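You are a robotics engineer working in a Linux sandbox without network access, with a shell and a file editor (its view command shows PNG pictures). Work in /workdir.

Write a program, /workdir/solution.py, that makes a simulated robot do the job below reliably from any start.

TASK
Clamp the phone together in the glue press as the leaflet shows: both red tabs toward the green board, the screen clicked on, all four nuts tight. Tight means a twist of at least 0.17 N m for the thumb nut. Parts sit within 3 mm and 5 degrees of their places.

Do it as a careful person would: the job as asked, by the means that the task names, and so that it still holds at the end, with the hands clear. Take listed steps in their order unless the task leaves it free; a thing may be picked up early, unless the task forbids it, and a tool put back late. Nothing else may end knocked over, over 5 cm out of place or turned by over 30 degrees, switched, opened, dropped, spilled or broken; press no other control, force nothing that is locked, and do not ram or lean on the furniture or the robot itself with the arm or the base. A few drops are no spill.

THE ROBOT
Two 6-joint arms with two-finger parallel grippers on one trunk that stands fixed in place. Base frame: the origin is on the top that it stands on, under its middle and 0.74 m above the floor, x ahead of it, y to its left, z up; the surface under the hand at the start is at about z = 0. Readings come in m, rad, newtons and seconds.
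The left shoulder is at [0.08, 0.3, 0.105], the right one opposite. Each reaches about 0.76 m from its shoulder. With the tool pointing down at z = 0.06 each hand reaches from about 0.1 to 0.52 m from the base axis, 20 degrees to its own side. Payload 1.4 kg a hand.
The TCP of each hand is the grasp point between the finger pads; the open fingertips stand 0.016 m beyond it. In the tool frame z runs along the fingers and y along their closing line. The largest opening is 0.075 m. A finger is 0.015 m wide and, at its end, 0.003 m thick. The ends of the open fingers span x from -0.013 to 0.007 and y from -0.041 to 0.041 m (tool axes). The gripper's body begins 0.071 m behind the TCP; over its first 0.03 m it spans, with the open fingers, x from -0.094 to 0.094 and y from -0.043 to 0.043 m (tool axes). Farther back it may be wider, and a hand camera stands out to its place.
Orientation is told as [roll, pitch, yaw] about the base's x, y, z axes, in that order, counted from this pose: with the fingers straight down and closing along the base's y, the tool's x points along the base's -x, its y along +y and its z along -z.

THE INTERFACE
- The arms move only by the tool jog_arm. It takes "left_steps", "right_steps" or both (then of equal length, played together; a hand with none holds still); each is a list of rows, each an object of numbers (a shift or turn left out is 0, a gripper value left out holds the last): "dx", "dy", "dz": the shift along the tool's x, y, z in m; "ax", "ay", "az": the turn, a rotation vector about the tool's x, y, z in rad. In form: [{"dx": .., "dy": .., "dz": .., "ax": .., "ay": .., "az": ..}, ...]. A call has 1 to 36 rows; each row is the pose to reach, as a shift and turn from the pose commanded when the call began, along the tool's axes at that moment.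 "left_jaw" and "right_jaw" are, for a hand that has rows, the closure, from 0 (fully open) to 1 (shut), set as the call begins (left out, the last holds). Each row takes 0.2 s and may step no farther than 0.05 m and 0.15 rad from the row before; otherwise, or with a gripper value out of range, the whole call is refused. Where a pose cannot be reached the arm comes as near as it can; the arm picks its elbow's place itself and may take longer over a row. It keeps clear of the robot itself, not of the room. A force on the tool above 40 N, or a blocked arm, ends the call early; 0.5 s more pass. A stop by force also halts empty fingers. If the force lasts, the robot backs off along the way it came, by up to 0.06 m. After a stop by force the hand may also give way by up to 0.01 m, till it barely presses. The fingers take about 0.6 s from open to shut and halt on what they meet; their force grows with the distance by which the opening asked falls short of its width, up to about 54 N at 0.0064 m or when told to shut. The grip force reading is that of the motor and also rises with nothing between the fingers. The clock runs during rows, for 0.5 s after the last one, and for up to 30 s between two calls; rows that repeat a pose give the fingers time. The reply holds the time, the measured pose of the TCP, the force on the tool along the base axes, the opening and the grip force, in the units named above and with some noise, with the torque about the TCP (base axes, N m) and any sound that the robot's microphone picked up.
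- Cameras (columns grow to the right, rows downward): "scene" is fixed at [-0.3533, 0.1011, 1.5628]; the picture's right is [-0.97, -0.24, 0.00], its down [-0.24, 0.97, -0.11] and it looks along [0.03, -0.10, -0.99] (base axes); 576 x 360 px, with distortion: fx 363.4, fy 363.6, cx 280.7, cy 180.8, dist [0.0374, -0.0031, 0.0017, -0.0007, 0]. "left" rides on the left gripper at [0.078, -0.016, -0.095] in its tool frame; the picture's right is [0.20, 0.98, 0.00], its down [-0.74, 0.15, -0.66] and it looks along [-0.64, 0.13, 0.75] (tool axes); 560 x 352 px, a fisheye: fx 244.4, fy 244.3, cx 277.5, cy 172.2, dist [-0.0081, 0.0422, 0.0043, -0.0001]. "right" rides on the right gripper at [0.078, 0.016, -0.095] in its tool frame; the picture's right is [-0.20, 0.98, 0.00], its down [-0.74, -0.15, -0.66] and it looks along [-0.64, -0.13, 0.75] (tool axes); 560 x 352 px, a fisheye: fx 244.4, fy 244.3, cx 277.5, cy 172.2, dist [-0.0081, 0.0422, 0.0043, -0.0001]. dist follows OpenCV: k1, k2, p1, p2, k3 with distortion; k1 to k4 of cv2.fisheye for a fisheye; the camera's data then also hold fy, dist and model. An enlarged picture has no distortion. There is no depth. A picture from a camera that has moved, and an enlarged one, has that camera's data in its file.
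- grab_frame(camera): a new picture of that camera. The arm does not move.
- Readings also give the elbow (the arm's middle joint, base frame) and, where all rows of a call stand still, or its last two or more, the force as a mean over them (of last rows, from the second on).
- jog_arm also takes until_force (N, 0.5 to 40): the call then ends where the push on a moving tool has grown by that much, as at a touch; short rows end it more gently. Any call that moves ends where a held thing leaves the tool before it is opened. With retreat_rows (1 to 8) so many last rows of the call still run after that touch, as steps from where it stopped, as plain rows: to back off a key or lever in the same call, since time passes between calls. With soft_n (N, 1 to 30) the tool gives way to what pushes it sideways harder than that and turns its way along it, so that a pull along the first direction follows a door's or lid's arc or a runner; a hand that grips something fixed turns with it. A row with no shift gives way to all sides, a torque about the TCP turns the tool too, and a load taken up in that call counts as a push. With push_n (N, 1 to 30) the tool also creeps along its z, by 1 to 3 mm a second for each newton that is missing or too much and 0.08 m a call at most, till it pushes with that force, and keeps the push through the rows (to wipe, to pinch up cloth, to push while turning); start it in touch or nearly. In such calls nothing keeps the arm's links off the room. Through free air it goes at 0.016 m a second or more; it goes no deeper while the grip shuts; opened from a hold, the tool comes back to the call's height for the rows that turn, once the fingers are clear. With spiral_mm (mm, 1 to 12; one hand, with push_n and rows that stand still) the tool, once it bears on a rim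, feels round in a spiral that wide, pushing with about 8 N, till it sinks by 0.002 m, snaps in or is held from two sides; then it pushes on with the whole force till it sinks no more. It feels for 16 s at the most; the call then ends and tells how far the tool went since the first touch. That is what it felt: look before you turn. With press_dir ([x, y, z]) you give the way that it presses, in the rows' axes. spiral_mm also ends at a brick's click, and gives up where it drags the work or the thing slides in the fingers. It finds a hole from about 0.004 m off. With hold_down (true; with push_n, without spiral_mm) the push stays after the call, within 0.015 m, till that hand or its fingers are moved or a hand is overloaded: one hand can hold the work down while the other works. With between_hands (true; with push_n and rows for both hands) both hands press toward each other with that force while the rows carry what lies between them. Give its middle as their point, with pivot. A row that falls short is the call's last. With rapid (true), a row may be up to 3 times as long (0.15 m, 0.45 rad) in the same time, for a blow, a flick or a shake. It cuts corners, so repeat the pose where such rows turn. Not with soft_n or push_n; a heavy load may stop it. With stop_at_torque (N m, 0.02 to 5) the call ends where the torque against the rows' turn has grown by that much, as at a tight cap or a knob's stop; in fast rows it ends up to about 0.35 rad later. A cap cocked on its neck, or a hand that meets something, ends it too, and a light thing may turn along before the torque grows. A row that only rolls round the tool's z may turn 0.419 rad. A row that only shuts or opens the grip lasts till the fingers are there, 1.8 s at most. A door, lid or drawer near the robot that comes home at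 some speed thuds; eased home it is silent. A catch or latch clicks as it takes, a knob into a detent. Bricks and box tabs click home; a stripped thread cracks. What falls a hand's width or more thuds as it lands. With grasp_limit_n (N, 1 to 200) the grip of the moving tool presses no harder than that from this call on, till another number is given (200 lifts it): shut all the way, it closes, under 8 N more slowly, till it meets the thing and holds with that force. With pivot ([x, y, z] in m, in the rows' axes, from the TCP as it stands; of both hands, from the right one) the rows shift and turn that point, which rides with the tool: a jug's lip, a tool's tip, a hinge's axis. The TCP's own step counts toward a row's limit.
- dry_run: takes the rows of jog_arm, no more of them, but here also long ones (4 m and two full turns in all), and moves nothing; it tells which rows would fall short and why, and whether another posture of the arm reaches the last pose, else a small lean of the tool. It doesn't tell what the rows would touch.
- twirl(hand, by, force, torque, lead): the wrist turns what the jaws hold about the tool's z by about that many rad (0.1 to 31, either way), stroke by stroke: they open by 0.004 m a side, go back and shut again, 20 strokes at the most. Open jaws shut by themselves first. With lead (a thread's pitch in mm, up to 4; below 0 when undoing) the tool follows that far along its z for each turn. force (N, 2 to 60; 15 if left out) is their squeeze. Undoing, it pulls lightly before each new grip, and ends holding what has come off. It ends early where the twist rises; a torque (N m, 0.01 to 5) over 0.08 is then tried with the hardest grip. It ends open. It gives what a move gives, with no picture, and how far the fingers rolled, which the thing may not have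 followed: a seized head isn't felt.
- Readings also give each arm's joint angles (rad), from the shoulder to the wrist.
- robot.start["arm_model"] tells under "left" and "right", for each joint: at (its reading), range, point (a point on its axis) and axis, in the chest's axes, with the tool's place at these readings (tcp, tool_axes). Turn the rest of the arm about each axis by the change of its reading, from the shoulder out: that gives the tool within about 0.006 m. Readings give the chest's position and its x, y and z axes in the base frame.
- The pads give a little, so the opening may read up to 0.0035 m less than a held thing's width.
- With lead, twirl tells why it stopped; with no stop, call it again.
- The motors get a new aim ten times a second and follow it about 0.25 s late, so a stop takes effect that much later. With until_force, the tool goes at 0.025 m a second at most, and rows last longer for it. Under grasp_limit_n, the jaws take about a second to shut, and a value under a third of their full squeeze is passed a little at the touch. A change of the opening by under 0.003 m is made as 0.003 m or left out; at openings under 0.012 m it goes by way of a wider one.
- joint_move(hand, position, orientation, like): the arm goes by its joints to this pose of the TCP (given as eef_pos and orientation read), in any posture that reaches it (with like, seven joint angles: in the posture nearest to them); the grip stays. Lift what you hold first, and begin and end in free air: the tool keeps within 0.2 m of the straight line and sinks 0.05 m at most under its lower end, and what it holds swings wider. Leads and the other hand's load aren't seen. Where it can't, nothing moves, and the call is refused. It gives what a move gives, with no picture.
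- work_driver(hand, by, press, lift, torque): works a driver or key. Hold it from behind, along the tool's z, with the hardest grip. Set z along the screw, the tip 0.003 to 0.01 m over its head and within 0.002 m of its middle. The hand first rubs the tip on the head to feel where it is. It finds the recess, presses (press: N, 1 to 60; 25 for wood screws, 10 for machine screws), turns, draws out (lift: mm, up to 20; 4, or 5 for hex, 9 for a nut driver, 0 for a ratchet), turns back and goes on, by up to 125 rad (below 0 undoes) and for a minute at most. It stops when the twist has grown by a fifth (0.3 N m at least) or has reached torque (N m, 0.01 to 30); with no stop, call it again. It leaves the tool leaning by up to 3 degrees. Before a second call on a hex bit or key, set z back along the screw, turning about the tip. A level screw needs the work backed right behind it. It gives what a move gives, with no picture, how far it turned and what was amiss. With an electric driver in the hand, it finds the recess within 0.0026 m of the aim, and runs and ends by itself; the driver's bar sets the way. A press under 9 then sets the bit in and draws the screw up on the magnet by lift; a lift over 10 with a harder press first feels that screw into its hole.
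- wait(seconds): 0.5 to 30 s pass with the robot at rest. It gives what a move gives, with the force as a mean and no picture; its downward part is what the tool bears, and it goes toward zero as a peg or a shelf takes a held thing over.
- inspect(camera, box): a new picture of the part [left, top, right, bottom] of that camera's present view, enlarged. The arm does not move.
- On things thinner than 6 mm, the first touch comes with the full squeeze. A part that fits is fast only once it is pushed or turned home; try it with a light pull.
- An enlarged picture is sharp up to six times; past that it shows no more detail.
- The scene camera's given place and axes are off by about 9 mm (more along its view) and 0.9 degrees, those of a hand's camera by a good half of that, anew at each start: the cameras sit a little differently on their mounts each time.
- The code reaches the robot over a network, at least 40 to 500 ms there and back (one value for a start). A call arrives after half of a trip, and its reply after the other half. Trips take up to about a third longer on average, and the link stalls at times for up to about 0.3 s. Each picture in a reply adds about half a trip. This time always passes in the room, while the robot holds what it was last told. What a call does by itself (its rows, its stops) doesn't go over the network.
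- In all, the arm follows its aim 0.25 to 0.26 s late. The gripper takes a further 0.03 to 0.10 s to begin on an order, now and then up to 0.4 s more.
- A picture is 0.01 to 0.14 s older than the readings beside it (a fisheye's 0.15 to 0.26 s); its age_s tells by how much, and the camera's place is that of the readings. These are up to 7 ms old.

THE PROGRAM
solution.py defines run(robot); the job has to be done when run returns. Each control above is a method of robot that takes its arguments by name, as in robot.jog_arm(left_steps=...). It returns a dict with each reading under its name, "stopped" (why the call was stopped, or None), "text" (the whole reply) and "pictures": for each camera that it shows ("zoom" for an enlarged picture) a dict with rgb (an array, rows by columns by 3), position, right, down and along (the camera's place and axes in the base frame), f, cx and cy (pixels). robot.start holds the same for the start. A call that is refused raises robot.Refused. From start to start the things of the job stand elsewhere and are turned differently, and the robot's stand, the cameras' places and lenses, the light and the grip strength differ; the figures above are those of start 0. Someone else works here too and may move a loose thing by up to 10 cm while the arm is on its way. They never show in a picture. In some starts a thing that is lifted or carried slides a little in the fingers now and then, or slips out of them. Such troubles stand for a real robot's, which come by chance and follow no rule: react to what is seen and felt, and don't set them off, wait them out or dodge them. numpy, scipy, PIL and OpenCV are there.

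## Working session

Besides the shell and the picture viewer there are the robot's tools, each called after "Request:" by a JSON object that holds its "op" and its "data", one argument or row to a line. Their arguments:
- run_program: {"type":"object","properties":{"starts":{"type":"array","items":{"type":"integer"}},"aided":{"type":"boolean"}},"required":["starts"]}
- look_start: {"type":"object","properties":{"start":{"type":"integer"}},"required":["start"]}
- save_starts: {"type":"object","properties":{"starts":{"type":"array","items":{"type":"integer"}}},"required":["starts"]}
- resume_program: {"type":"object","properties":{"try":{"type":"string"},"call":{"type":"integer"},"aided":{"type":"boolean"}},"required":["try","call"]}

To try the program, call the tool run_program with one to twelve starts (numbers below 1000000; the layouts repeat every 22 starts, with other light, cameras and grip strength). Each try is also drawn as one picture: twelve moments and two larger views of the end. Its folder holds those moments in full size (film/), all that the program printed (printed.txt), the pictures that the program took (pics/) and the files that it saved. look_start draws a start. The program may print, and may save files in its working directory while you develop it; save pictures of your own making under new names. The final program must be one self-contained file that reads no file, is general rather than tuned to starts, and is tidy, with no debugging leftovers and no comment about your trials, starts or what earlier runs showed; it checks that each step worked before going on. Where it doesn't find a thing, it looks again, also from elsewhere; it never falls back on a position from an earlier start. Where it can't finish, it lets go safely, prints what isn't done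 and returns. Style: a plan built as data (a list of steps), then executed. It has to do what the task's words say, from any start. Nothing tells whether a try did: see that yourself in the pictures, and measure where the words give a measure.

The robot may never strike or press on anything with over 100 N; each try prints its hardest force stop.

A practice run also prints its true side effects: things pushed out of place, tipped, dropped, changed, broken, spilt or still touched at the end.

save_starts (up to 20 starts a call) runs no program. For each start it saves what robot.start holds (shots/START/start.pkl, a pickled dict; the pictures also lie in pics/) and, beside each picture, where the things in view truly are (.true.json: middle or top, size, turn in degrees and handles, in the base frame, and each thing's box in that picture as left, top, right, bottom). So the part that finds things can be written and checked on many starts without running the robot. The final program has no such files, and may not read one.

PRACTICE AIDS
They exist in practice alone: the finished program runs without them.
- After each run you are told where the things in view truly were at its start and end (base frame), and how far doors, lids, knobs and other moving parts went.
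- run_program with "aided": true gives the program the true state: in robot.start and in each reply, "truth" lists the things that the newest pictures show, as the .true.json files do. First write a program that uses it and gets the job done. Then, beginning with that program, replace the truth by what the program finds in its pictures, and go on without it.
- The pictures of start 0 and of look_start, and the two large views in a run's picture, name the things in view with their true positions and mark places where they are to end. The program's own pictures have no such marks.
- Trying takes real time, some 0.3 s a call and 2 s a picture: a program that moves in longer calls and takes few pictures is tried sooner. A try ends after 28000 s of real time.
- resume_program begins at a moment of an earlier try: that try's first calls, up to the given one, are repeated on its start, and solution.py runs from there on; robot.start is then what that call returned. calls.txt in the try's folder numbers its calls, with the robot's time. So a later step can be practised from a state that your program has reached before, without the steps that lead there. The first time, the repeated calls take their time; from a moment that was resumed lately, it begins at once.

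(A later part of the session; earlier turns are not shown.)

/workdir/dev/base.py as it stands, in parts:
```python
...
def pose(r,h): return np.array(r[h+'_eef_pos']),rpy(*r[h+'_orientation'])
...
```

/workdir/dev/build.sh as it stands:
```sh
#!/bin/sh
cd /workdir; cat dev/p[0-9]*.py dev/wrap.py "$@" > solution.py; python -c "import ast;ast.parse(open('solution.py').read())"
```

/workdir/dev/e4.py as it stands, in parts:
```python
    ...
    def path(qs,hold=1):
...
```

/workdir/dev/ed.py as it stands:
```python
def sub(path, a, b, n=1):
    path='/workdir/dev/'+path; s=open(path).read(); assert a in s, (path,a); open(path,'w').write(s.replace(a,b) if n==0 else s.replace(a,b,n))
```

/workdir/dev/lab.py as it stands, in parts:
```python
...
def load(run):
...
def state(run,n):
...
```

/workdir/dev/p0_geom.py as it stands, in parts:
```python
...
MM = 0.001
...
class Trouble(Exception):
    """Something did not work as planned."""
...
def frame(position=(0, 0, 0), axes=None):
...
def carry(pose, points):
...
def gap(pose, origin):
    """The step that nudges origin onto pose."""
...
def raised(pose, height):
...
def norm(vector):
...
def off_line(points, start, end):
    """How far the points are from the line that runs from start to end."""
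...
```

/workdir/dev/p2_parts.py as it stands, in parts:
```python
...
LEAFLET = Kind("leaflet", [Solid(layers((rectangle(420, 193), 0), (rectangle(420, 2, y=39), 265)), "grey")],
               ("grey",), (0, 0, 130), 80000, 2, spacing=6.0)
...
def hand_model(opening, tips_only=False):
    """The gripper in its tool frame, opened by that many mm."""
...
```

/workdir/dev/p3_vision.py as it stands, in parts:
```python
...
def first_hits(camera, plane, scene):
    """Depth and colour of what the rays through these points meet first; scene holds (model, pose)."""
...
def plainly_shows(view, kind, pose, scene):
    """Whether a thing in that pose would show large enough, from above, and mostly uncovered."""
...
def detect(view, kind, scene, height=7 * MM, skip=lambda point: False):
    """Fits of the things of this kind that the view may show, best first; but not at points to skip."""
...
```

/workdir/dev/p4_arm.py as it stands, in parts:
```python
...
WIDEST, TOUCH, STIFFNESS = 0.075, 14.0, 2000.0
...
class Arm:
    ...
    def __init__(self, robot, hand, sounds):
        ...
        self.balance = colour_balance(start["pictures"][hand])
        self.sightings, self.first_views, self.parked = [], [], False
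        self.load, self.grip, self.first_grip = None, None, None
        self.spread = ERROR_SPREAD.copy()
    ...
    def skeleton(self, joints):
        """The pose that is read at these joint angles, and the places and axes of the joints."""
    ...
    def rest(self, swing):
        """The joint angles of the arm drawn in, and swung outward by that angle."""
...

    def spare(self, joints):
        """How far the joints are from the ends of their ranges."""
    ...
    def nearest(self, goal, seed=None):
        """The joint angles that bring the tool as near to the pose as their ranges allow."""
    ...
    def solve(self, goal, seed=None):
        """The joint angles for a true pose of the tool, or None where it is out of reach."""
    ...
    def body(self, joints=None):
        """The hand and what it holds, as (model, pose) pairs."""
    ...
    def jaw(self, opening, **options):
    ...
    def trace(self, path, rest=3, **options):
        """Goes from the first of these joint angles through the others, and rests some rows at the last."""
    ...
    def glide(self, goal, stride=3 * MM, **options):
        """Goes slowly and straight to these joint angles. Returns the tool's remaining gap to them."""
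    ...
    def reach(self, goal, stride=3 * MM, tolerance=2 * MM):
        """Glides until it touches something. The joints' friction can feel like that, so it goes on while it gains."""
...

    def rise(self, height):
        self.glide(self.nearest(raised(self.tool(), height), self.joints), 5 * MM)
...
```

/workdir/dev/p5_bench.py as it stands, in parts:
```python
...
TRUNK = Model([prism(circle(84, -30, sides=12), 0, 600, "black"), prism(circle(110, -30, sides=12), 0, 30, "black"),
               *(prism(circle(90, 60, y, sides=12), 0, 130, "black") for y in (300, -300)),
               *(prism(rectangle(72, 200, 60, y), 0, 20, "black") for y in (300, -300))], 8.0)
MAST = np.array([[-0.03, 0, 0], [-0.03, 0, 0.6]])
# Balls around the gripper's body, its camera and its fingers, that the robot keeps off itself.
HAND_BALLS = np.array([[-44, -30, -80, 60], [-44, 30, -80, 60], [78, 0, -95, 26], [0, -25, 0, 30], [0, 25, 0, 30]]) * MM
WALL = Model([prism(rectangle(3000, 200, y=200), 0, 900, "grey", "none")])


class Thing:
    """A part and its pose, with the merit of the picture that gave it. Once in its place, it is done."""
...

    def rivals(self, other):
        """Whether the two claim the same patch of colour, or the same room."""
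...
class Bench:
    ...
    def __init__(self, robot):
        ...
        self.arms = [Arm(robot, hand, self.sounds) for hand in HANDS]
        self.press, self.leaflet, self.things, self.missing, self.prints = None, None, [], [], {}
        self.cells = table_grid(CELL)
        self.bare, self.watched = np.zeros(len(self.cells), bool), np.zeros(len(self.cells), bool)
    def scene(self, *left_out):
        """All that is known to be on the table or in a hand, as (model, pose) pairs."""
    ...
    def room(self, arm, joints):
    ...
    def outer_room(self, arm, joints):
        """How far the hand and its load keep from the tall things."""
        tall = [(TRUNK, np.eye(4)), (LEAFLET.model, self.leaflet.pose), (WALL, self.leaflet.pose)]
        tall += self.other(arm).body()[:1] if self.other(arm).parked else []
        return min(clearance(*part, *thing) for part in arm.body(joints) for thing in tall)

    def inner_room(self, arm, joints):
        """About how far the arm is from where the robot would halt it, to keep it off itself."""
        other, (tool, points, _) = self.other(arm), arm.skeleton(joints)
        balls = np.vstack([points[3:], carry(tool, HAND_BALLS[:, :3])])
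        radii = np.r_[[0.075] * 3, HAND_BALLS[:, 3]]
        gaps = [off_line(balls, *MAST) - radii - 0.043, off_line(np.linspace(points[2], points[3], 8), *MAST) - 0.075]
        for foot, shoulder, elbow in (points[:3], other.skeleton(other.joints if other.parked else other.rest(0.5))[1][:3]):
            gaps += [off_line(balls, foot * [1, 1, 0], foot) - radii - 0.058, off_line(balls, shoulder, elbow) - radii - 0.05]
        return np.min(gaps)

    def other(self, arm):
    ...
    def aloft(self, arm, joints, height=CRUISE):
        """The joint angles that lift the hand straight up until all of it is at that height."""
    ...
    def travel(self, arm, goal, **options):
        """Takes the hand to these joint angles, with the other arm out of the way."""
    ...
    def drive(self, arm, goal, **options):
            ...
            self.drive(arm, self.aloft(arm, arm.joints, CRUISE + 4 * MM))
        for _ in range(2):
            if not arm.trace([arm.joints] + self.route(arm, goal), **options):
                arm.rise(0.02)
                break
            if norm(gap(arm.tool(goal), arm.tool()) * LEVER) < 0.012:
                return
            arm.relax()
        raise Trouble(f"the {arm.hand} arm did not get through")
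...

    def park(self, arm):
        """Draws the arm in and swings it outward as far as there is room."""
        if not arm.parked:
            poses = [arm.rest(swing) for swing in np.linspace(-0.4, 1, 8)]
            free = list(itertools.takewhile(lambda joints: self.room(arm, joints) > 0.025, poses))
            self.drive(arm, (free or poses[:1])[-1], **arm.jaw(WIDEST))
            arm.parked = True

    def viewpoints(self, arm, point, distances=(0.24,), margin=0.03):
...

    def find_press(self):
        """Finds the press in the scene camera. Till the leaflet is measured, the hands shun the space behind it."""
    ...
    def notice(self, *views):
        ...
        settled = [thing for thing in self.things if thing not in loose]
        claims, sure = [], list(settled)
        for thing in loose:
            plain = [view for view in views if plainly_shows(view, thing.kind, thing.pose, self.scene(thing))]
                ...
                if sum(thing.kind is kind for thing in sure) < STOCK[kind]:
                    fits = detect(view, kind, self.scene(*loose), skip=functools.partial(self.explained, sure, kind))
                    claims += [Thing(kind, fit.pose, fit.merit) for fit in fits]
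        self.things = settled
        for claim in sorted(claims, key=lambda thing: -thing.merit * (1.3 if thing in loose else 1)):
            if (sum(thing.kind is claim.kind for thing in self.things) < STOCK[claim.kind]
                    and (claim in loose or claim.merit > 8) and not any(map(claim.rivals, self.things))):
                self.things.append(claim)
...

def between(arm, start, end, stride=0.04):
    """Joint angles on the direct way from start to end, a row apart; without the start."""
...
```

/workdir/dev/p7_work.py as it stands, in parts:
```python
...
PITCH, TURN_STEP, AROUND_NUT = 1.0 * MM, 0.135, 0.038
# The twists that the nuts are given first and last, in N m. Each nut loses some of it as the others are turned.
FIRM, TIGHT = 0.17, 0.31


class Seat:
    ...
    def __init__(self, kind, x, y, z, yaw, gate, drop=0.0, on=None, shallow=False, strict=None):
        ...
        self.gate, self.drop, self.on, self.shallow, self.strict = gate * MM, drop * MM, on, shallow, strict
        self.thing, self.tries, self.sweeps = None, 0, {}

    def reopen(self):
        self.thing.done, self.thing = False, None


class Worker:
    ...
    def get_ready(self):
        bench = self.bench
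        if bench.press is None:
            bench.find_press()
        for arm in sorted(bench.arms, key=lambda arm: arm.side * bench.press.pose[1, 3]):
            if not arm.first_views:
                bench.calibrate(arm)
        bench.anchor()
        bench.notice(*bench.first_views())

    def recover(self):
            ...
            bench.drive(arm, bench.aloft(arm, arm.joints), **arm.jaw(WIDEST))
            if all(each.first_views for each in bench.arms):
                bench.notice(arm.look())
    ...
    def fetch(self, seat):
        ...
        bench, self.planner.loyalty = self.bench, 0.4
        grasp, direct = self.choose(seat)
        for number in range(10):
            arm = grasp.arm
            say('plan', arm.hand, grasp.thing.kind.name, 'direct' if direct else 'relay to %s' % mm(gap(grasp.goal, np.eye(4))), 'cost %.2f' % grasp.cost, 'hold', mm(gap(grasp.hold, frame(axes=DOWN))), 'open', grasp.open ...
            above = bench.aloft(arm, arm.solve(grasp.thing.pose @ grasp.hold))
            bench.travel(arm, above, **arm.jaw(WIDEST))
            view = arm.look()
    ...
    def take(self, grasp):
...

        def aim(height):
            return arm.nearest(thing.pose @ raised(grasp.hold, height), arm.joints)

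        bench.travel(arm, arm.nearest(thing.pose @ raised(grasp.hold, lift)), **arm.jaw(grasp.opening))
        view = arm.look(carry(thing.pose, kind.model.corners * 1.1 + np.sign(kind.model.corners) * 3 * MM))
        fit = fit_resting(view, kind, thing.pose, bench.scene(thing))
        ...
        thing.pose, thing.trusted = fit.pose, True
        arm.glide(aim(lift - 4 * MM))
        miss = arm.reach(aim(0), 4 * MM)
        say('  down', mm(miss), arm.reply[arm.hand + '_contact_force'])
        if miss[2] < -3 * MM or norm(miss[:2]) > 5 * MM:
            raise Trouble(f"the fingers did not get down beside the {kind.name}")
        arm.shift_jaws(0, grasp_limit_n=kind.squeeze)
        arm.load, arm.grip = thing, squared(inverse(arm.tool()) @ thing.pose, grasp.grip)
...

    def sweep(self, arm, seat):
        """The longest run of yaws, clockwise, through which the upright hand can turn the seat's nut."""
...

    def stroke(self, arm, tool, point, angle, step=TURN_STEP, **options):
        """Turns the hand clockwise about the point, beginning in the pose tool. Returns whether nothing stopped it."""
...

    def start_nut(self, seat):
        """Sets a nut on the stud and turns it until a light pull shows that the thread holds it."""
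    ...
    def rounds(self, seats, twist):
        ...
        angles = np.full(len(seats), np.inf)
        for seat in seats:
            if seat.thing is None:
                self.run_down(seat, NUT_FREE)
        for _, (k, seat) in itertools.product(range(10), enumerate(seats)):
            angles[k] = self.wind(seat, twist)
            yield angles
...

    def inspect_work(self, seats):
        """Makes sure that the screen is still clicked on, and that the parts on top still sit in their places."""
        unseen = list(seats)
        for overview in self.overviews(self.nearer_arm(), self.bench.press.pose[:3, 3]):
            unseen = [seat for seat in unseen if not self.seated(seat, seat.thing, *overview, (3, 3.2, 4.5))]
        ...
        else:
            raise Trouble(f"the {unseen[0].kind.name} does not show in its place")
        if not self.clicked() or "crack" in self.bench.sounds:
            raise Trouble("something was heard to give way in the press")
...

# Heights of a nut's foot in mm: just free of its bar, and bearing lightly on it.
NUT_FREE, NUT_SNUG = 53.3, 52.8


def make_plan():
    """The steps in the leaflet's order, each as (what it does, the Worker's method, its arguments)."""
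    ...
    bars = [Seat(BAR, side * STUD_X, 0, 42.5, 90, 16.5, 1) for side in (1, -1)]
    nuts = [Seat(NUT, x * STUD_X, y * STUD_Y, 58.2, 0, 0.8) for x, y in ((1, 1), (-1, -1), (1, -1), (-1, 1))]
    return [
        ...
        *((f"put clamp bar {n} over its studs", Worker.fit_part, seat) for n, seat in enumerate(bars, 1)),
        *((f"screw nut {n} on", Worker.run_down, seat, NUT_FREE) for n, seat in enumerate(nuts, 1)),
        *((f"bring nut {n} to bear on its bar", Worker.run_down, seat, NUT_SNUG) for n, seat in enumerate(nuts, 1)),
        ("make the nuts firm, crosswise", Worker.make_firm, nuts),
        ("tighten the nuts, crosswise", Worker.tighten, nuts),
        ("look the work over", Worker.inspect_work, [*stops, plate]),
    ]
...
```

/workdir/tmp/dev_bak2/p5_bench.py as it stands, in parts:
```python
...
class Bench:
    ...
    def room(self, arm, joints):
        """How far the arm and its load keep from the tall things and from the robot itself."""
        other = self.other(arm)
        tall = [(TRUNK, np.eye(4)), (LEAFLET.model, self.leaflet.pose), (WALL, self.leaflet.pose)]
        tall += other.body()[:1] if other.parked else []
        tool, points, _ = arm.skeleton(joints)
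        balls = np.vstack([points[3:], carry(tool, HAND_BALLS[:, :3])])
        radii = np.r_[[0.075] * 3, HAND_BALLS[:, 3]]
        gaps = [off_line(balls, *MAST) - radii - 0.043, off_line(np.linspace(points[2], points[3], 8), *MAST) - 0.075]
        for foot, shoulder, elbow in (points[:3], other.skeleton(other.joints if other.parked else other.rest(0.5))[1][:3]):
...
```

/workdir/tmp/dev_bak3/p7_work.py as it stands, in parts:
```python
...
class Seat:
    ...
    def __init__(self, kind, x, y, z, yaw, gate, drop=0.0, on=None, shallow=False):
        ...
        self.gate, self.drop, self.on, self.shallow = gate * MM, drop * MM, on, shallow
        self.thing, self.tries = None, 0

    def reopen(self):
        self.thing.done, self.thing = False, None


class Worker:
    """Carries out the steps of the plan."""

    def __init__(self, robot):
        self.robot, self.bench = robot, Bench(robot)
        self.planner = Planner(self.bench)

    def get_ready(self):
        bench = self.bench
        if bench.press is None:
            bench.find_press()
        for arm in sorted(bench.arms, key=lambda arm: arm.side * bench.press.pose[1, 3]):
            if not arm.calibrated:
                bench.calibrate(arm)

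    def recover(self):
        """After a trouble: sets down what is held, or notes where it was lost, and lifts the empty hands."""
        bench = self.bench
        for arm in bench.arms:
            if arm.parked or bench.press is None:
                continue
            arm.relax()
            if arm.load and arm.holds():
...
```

```bash
cd /workdir/dev; cat > /tmp/e.py <<'E'
from ed import sub
# --- arms
sub('p4_arm.py','''        self.sightings, self.first_views, self.parked = [], [], False
''','''        self.sightings, self.first_views = [], []
        self.berth, self.parked = self.rest(0.5), False
''')
sub('p4_arm.py','''    def spare(self, joints):''','''    def idle(self):
        """The joint angles at which it stands while the other arm works."""
        return self.joints if self.parked else self.berth

    def spare(self, joints):''')
sub('p4_arm.py','''    def rise(self, height):''','''    def get_down(self, tool, kind):
        """Lowers the open fingers beside a thing of that kind, to this pose of the tool."""
        miss = self.reach(self.nearest(tool, self.joints), 4 * MM)
        say('  down', mm(miss), self.reply[self.hand + '_contact_force'])
        if miss[2] < -3 * MM or norm(miss[:2]) > 5 * MM:
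            raise Trouble(f"the fingers did not get down beside the {kind.name}")

    def rise(self, height):''')
# --- bench
sub('p5_bench.py','''HAND_BALLS = np.array([[-44, -30, -80, 60], [-44, 30, -80, 60], [78, 0, -95, 26], [0, -25, 0, 30], [0, 25, 0, 30]]) * MM
''','''HAND_BALLS = np.array([[-44, -30, -80, 60], [-44, 30, -80, 60], [78, 0, -95, 26], [0, -25, 0, 30], [0, 25, 0, 30]]) * MM
BALL_RADII = np.r_[[0.075] * 3, HAND_BALLS[:, 3]]
''')
sub('p5_bench.py','''        self.press, self.leaflet, self.things, self.missing, self.prints = None, None, [], [], {}
''','''        self.press, self.leaflet, self.ready = None, None, False
        self.things, self.missing, self.prints = [], [], {}
''')
sub('p5_bench.py','''        tall = [(TRUNK, np.eye(4)), (LEAFLET.model, self.leaflet.pose), (WALL, self.leaflet.pose)]
        tall += self.other(arm).body()[:1] if self.other(arm).parked else []
''','''        other = self.other(arm)
        tall = [(TRUNK, np.eye(4)), (LEAFLET.model, self.leaflet.pose), (WALL, self.leaflet.pose),
                (hand_model(round(WIDEST / MM)), other.tool(other.idle()))]
''')
sub('p5_bench.py','''        other, (tool, points, _) = self.other(arm), arm.skeleton(joints)
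        balls = np.vstack([points[3:], carry(tool, HAND_BALLS[:, :3])])
        radii = np.r_[[0.075] * 3, HAND_BALLS[:, 3]]
        gaps = [off_line(balls, *MAST) - radii - 0.043, off_line(np.linspace(points[2], points[3], 8), *MAST) - 0.075]
        for foot, shoulder, elbow in (points[:3], other.skeleton(other.joints if other.parked else other.rest(0.5))[1][:3]):
            gaps += [off_line(balls, foot * [1, 1, 0], foot) - radii - 0.058, off_line(balls, shoulder, elbow) - radii - 0.05]
        return np.min(gaps)
''','''        other = self.other(arm)
        (points, balls), (other_points, other_balls) = bones(arm, joints), bones(other, other.idle())
        gaps = [off_line(balls, *MAST) - 0.043, (norm(balls[:, None] - other_balls) - BALL_RADII).min(1) + 0.025]
        for foot, shoulder, elbow in (points[:3], other_points[:3]):
            gaps += [off_line(balls, foot * [1, 1, 0], foot) - 0.058, off_line(balls, shoulder, elbow) - 0.05]
        return min(np.min(gaps - BALL_RADII), off_line(np.linspace(points[2], points[3], 8), *MAST).min() - 0.075)
''')
sub('p5_bench.py','''            if norm(gap(arm.tool(goal), arm.tool()) * LEVER) < 0.012:
                return
''','''            if norm(gap(arm.tool(goal), arm.tool()) * LEVER) < tolerance:
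                return
''')
sub('p5_bench.py','''        for _ in range(2):
            if not arm.trace([arm.joints] + self.route''','''        for tolerance in (0.012, 0.018):
            if not arm.trace([arm.joints] + self.route''')
sub('p5_bench.py','''    def park(self, arm):
        """Draws the arm in and swings it outward as far as there is room."""
        if not arm.parked:
            poses = [arm.rest(swing) for swing in np.linspace(-0.4, 1, 8)]
            free = list(itertools.takewhile(lambda joints: self.room(arm, joints) > 0.025, poses))
            self.drive(arm, (free or poses[:1])[-1], **arm.jaw(WIDEST))
            arm.parked = True
''','''    def find_berths(self):
        """Finds how far each arm, drawn in, has room to swing outward."""
        for arm in self.arms:
            poses = [arm.rest(swing) for swing in np.linspace(-0.4, 1, 8)]
            free = list(itertools.takewhile(lambda joints: self.room(arm, joints) > 0.025, poses))
            arm.berth = (free or poses[:1])[-1]

    def park(self, arm):
        if not arm.parked:
            self.drive(arm, arm.berth, **arm.jaw(WIDEST))
            arm.parked = True
''')
sub('p5_bench.py','''    def find_press(self):''','''    def survey(self):
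        """Finds the press, learns both arms' errors from it, and notes the parts that showed meanwhile."""
        if self.press is None:
            self.find_press()
        for arm in sorted(self.arms, key=lambda arm: arm.side * self.press.pose[1, 3]):
            if not arm.first_views:
                self.find_berths()
                self.calibrate(arm)
        self.anchor()
        self.notice(*self.first_views())
        self.find_berths()
        for arm in self.arms:
            arm.first_views = []
        self.ready = True

    def find_press(self):''')
sub('p5_bench.py','''        claims, sure = [], list(settled)
''','''        buried = [thing for thing in settled if thing.lies_under(settled)]
        claims, sure = [], list(settled)
''')
sub('p5_bench.py','''                    fits = detect(view, kind, self.scene(*loose), skip=functools.partial(self.explained, sure, kind))
                    claims += [Thing(kind, fit.pose, fit.merit) for fit in fits]
''','''                    explained = functools.partial(self.explained, without(buried, sure), kind)
                    claims += [Thing(kind, fit.pose, fit.merit) for fit in detect(view, kind, self.scene(*loose), skip=explained)]
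''')
sub('p5_bench.py','''not any(map(claim.rivals, self.things))):''','''not any(map(claim.rivals, without(buried, self.things)))):''')
sub('p5_bench.py','''    def rivals(self, other):''','''    def lies_under(self, others):
        """Whether one of the others that are done hides its patch of colour."""
        above = [(other.kind.model, other.pose) for other in others if other.done and other.kind is not self.kind]
        return np.isfinite(first_hits(frame(carry(self.pose, self.kind.spot)), np.zeros((1, 2)), above)[0][0])

    def rivals(self, other):''')
sub('p5_bench.py','''def between(arm, start''','''def bones(arm, joints):
    """The places of the arm's joints, and the middles of the balls around its wrist and hand."""
    tool, points, _ = arm.skeleton(joints)
    return points, np.vstack([points[3:], carry(tool, HAND_BALLS[:, :3])])


def between(arm, start''')
# --- work
sub('p7_work.py','''        bench = self.bench
        if bench.press is None:
            bench.find_press()
        for arm in sorted(bench.arms, key=lambda arm: arm.side * bench.press.pose[1, 3]):
            if not arm.first_views:
                bench.calibrate(arm)
        bench.anchor()
        bench.notice(*bench.first_views())
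''','''        self.bench.survey()
''')
sub('p7_work.py','''            if all(each.first_views for each in bench.arms):''','''            if bench.ready:''')
sub('p7_work.py','''            grasp, direct = self.choose(seat)
            if grasp.arm is arm and plainly_shows(view, grasp.thing.kind, grasp.thing.pose, bench.scene(grasp.thing)):
''','''            aim, (grasp, direct) = grasp.thing.pose, self.choose(seat)
            thing = grasp.thing
            if grasp.arm is arm and (plainly_shows(view, thing.kind, thing.pose, bench.scene(thing))
                                     or number and norm(gap(thing.pose, aim)[:3]) < 0.005):
''')
sub('p7_work.py','''            above = bench.aloft(arm, arm.solve(grasp.thing.pose @ grasp.hold))
''','''            aim = grasp.thing.pose
            above = bench.aloft(arm, arm.solve(aim @ grasp.hold))
''')
sub('p7_work.py','''            aim, (grasp, direct) = grasp.thing.pose, self.choose(seat)
''','''            grasp, direct = self.choose(seat)
''')
sub('p7_work.py','''
        def aim(height):
            return arm.nearest(thing.pose @ raised(grasp.hold, height), arm.joints)

        bench.travel(arm, arm.nearest(thing.pose @ raised(grasp.hold, lift))''','''        bench.travel(arm, arm.nearest(thing.pose @ raised(grasp.hold, lift))''')
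sub('p7_work.py','''        arm.glide(aim(lift - 4 * MM))
        miss = arm.reach(aim(0), 4 * MM)
        say('  down', mm(miss), arm.reply[arm.hand + '_contact_force'])
        if miss[2] < -3 * MM or norm(miss[:2]) > 5 * MM:
            raise Trouble(f"the fingers did not get down beside the {kind.name}")
''','''        arm.glide(arm.nearest(thing.pose @ raised(grasp.hold, lift - 4 * MM), arm.joints))
        arm.get_down(thing.pose @ grasp.hold, kind)
''')
E
python /tmp/e.py; grep -n "PITCH, TURN_STEP" p7_work.py; grep -n "# The nuts" p7_work.py; grep -n "^def over_nut" p7_work.py
```

```text
4:PITCH, TURN_STEP, AROUND_NUT = 1.0 * MM, 0.135, 0.038
342:    # The nuts
517:def over_nut(point, yaw):Traceback (most recent call last):
  File "/tmp/e.py", line 1, in <module>
    from ed import sub
ModuleNotFoundError: No module named 'ed'
```

```bash
cd /workdir/dev; PYTHONPATH=. python /tmp/e.py && cat > /tmp/e2.py <<'E'
from ed import sub
s=open('p7_work.py').read()
a=s.index('    def start_nut(self, seat):'); b=s.index('    def inspect_work(self, seats):')
new='''    def start_nut(self, stud):
        """Sets a nut on the stud and turns it until a light pull shows that the thread holds it."""
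        nut = self.fallen_in(stud)
        if nut is None:
            grasp = self.fetch(stud)
            if not any(self.catch_thread(grasp, stud) for _ in range(4)):
                raise Trouble("the nut does not catch its thread")
            nut = self.let_go(grasp.arm)
        nut.pose, nut.done, stud.thing = frame(stud.foot(self.bench.press.pose)), True, nut

    def catch_thread(self, grasp, stud):
        arm, place = grasp.arm, self.insert(grasp, stud)
        point, tool = place[:3, 3], raised(place, -MM) @ inverse(arm.grip)
        angle = wrapped(yaw_of(tool[:3, :3] @ DOWN) - self.sweep(arm, stud)[-1] - 2.5) + 2.5
        stud.height, start = NUT_START, arm.tool()
        self.stroke(arm, tool, point, angle, stop_at_torque=0.2)
        before = arm.tool()
        stud.count(start, before)
        arm.rise(6 * MM)
        say('  pull', round(angle, 2), mm(gap(arm.tool(), before)), arm.reply[arm.hand + '_contact_force'], mm(gap(before @ arm.grip, place)))
        caught = STIFFNESS * gap(arm.tool(), before)[2] < -arm.reply[arm.hand + "_contact_force"][2]
        arm.relax()
        return caught

    def sight_nut(self, arm, stud):
        """Where this hand now sees the foot of the stud's nut, or None. A count that is far from that is dropped."""
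        bench, nut = self.bench, stud.thing
        view, press = self.survey_press(arm, np.vstack([carry(nut.pose, NUT.model.corners * 1.3),
                                                        carry(bench.press.pose, press_marks(stud.pose))]))
        spread = [0.3 * MM, 0.3 * MM, 3 * MM, 0.003, 0.003, 0.001]
        fits = [fit_closely([view], NUT.model, raised(frame(stud.foot(press)), rise), spread, bench.scene(nut))
                for rise in (0, NUT_START - stud.height)]
        fit = fits[0] if fits[0].support > 0.75 else max(fits, key=lambda fit: fit.weight)
        height = (inverse(press) @ fit.pose)[2, 3]
        say('  nut', round(fit.support, 2), fit.count, 'z %.1f counted %.2f' % (height / MM, stud.height / MM))
        if fit.support < 0.5:
            return None
        if abs(height - stud.height) > NUT_DOUBT:
            stud.height = NUT_START if height > NUT_START - NUT_DOUBT else height
        nut.pose = frame(stud.foot(bench.press.pose))
        return fit.pose[:3, 3]

    def straddle(self, stud, stroke):
        """Brings open fingers down around the stud's nut, with room for a stroke of that length if may be.

        Returns the arm, the nut's foot, the hand's yaw and the length of stroke that there is room for.
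        """
        bench, nut = self.bench, stud.thing
        sweeps = {arm: self.sweep(arm, stud) for arm in bench.arms}
        arm = max(bench.arms, key=lambda arm: min(len(sweeps[arm]), stroke / TURN_STEP) * (0.7 if arm.parked else 1))
        yaws = sweeps[arm]
        if len(yaws) < 4:
            raise Trouble("a nut is out of reach")
        spare = max(0, len(yaws) - 1 - int(stroke / TURN_STEP)) // 2
        for yaw in (yaws[spare], yaws[-1 - spare], yaws[len(yaws) // 2]):
            bench.travel(arm, arm.nearest(raised(over_nut(nut.pose[:3, 3], yaw), 0.02)), **arm.jaw(AROUND_NUT))
            point = self.sight_nut(arm, stud)
            if point is not None:
                break
        else:
            stud.reopen()
            bench.miss(nut)
            raise Trouble("a nut does not show on its stud")
        if yaw != yaws[spare]:
            bench.travel(arm, arm.nearest(raised(over_nut(point, yaws[spare]), 0.02)))
        arm.get_down(over_nut(point, yaws[spare]), NUT)
        return arm, point, yaws[spare], yaws[spare] - yaws[-1 - spare]

    def grip_nut(self, arm, squeeze):
        arm.shift_jaws(0, grasp_limit_n=squeeze)
        if abs(arm.opening - NUT.width) > 3 * MM:
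            raise Trouble("the fingers have missed a nut")

    def run_down(self, stud):
        """Spins a nut down its stud, stroke by stroke, until it is just free of the bar."""
        for _ in range(3):
            if stud.thing is None:
                self.start_nut(stud)
            arm, point, yaw, length = self.straddle(stud, 3.4)
            free = True
            while free and stud.angle_to(NUT_FREE) > 0.3:
                self.grip_nut(arm, NUT.squeeze)
                start = arm.tool()
                free = self.stroke(arm, over_nut(point, yaw), point, min(length, stud.angle_to(NUT_FREE)), stop_at_torque=0.18)
                angle = stud.count(start, arm.tool())
                point = point - (0, 0, angle * PITCH / (2 * np.pi))
                arm.drag.append(arm.twist())
                say('  stroke %.2f, at %.2f' % (angle, stud.height / MM), arm.opening, arm.reply[arm.hand + '_contact_force'], arm.reply[arm.hand + '_ft_torque'])
                arm.shift_jaws(AROUND_NUT)
                if free and stud.angle_to(NUT_FREE) > 0.3:
                    self.stroke(arm, over_nut(point, yaw - angle), point, -angle, 2 * TURN_STEP, rapid=True)
            arm.rise(0.02)
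            if self.sight_nut(arm, stud) is not None and stud.angle_to(NUT_FREE) <= 0.3:
                return
        if stud.height > NUT_FREE + NUT_DOUBT:
            raise Trouble("a nut does not run down its stud")

    def wind(self, stud, height, twist):
        """Turns a nut in small steps until it is down at that height, or takes the twist."""
        arm, point, yaw, length = self.straddle(stud, 1.6)
        self.grip_nut(arm, 200)
        angle, most, twists = 0.0, min(max(stud.angle_to(height), 0.2), length, 1.6), [0.0]
        while np.mean(twists[-2:]) < twist and twists[-1] < twist + 0.06 and angle < most - 0.06:
            angle += 0.065 if twists[-1] > 0.7 * TIGHT or angle == 0 else 0.13
            before = arm.tool()
            arm.play([arm.nearest(over_nut(point, yaw - angle), arm.joints)] * 2)
            stud.count(before, arm.tool())
            twists.append(arm.twist() - np.median(arm.drag))
        stud.twist = max(twists[-2:])
        stud.give = angle if stud.twist >= TIGHT else np.inf
        say('  wind %.2f to %.2f' % (angle, stud.height / MM), np.round(twists[1:], 2), 'drag %.2f' % np.median(arm.drag), arm.opening, arm.reply[arm.hand + '_finger_force'])
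        arm.shift_jaws(AROUND_NUT)
        arm.rise(0.02)

    def tighten(self, studs):
        """Winds the nuts down in rounds, level with each other, until all are tight and none gives much any more."""
        while max(stud.give for stud in studs) > 0.5 or np.mean([stud.give for stud in studs]) > 0.3:
            stud = min(studs, key=lambda stud: stud.tries)
            if stud.tries >= 14:
                if min(stud.twist for stud in studs) >= TIGHT:
                    return
                raise Trouble("the nuts do not get tight")
            if stud.thing is None:
                self.run_down(stud)
            twist = min(TIGHT, min(other.twist for other in studs) + 0.17)
            self.wind(stud, NUT_FREE - (stud.tries + 1) * NUT_ROUND, twist)
            stud.tries += 1

'''
s=s[:a]+new+s[b:]
a=s.index('    def sweep(self, arm, seat):'); b=s.index('    def stroke(self')
s=s[:a]+s[a:b].replace("seat's","stud's").replace('seat','stud')+s[b:]
open('p7_work.py','w').write(s)
sub('p7_work.py','''# The twists that the nuts are given first and last, in N m. Each nut loses some of it as the others are turned.
FIRM, TIGHT = 0.17, 0.31
''','''# Heights of a nut's foot: where its thread begins, and just free of its bar.
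NUT_START, NUT_FREE = 58.45 * MM, 52.85 * MM
# How far the nuts go down in one round of tightening, and how far off their heights may look in a picture.
NUT_ROUND, NUT_DOUBT = 0.17 * MM, 1.8 * MM
# The twist that the nuts are given, in N m. Each loses some of it as the others are turned.
TIGHT = 0.31
''')
sub('p7_work.py','''        self.thing, self.tries, self.sweeps = None, 0, {}

    def reopen(self):
        self.thing.done, self.thing = False, None
''','''        self.thing, self.tries = None, 0

    def reopen(self):
        self.thing.done, self.thing = False, None


class Stud(Seat):
    """The seat of a nut. The nut's height is kept by counting its turns, which is finer than sight.

    twist is what the nut last took, and give the angle by which it then turned before it was tight.
    """

    def __init__(self, x, y):
        super().__init__(NUT, x, y, 58.2, 0, 0.8)
        self.height, self.twist, self.give, self.sweeps = NUT_START, 0.0, np.inf, {}

    def foot(self, press):
        return carry(press, np.r_[self.pose[:2, 3], self.height])

    def angle_to(self, height):
        return (self.height - height) / PITCH * 2 * np.pi

    def count(self, before, after):
        """Counts the turn of a hand that held the nut between these poses. Returns its angle."""
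        angle = wrapped(yaw_of(before) - yaw_of(after) - 2) + 2
        self.height -= angle * PITCH / (2 * np.pi)
        return angle
''')
sub('p7_work.py','''# Heights of a nut's foot in mm: just free of its bar, and bearing lightly on it.
NUT_FREE, NUT_SNUG = 53.3, 52.8


def make_plan''','''def make_plan''')
sub('p7_work.py','''    nuts = [Seat(NUT, x * STUD_X, y * STUD_Y, 58.2, 0, 0.8) for x, y in''','''    studs = [Stud(x * STUD_X, y * STUD_Y) for x, y in''')
sub('p7_work.py','''Worker.run_down, seat, NUT_FREE) for n, seat in enumerate(nuts, 1)),
        *((f"bring nut {n} to bear on its bar", Worker.run_down, seat, NUT_SNUG) for n, seat in enumerate(nuts, 1)),
        ("make the nuts firm, crosswise", Worker.make_firm, nuts),
        ("tighten the nuts, crosswise", Worker.tighten, nuts),
''','''Worker.run_down, stud) for n, stud in enumerate(studs, 1)),
        ("tighten the nuts, crosswise", Worker.tighten, studs),
''')
sub('p7_work.py','''        unseen = list(seats)
        for overview''','''        for seat in seats:
            if seat.thing is None:
                self.fit_part(seat)
        unseen = list(seats)
        for overview''')
sub('p7_work.py','''        else:
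            raise Trouble(f"the {unseen[0].kind.name} does not show in its place")''','''        else:
            for seat in unseen:
                if seat.kind is STOP:
                    seat.reopen()
            raise Trouble(f"the {unseen[0].kind.name} does not show in its place")''')
E
PYTHONPATH=. python /tmp/e2.py; cd ..; dev/build.sh dev/full.py; python tmp/undef.py solution.py; sed -n '/def sweep/,/def stroke/p' dev/p7_work.py
cat > tmp/t53.py <<'E'
import sys; sys.path.insert(0,'/workdir/dev'); from lab import *; import lab
ck=sorted(glob.glob('/workdir/runs/023_start11/ck_*'))[-1]; n=int(ck[-7:-4]); print(n)
w,plan=state('023_start11',n); b=w.bench; log=load('023_start11')
for a in b.arms: a.berth=a.rest(.5); a.first_views=[]
b.find_berths(); print([a.berth for a in b.arms])
print([(t.kind.name,t.lies_under(b.things)) for t in b.things if t.done])
arm=b.arms[1]; arm.parked=False; b.things=[t for t in b.things if t.kind is not PAD]
arm.read(log[212][2]); v=View(lab._unpack(log[213][2])['pictures']['right'],arm.camera(),arm.balance,[(hand_model(75),arm.fingers)]); b.notice(v)
E
python tmp/t53.py
```

```text
undefined set()
unused {'resumed_run', '__getattr__', 'persistent_id', 'persistent_load'}
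unknown attrs set()
unread attrs {'owner'}
    def sweep(self, arm, stud):
        """The longest run of yaws, clockwise, through which the upright hand can turn the stud's nut."""
        bench, point = self.bench, carry(self.bench.press.pose @ stud.pose, (0, 0, -5 * MM))

        def free(yaw):
            tool = over_nut(point, yaw)
            joints = arm.solve(tool)
            return (joints is not None and arm.solve(raised(tool, 0.028), joints) is not None and arm.spare(joints) > 0.04
                    and bench.outer_room(arm, joints) > 0.01 and bench.inner_room(arm, joints) > -0.01 and bench.allows(arm, tool))

        if arm not in stud.sweeps:
            yaws = arm.azimuth(point) + np.arange(2.2, -2.2, -TURN_STEP)
            stud.sweeps[arm] = max((list(run) for good, run in itertools.groupby(yaws, free) if good), key=len, default=[])
            say('  sweep', arm.hand, len(stud.sweeps[arm]))
        return stud.sweeps[arm]

    def can_turn(self, stud):
        """A test of whether a grasp leaves the hand upright at the stud, with room for a long first stroke."""
        sweeps = {arm: self.sweep(arm, stud) for arm in self.bench.arms}
        stroke = np.clip(max(map(len, sweeps.values())) - 4, 3, 14)

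        def suits(arm, goal, grip):
            yaw = yaw_of((goal @ inverse(grip))[:3, :3] @ DOWN)
            return tilt_of(grip) < 0.02 and any(abs(wrapped(yaw - free)) < TURN_STEP / 2 for free in sweeps[arm][:-stroke])

        return suits

    def stroke(self, arm, tool, point, angle, step=TURN_STEP, **options):
184Traceback (most recent call last):
  File "/workdir/tmp/t53.py", line 3, in <module>
    w,plan=state('023_start11',n); b=w.bench; log=load('023_start11')
           ~~~~~^^^^^^^^^^^^^^^^^
  File "/workdir/dev/lab.py", line 112, in state
    return load_state(glob.glob('/workdir/runs/%s*/'%run)[0]+'ck_%03d.pkl'%n)
  File "<string>", line 72, in load_state
  File "<string>", line 71, in persistent_load
  File "<string>", line 1, in <module>
AttributeError: type object 'Worker' has no attribute 'make_firm'
```

```bash
cd /workdir; sed -i 's/^ck=/Worker.make_firm=None\nck=/' tmp/t53.py; python tmp/t53.py
```

```text
184
[array([-1.    ,  0.1   ,  1.85  ,  1.45  ,  1.5708,  0.    ]), array([-1.    ,  0.1   ,  1.85  ,  1.45  ,  1.5708,  0.    ])]
[('end stop', np.False_), ('end stop', np.False_), ('phone body', np.True_), ('battery', np.True_), ('screen', np.False_)]
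[#0 t=0 r=4] things 
     pad            [260.  14.  29.   1.  -1.  93.] merit 112 NEW GONE []
```

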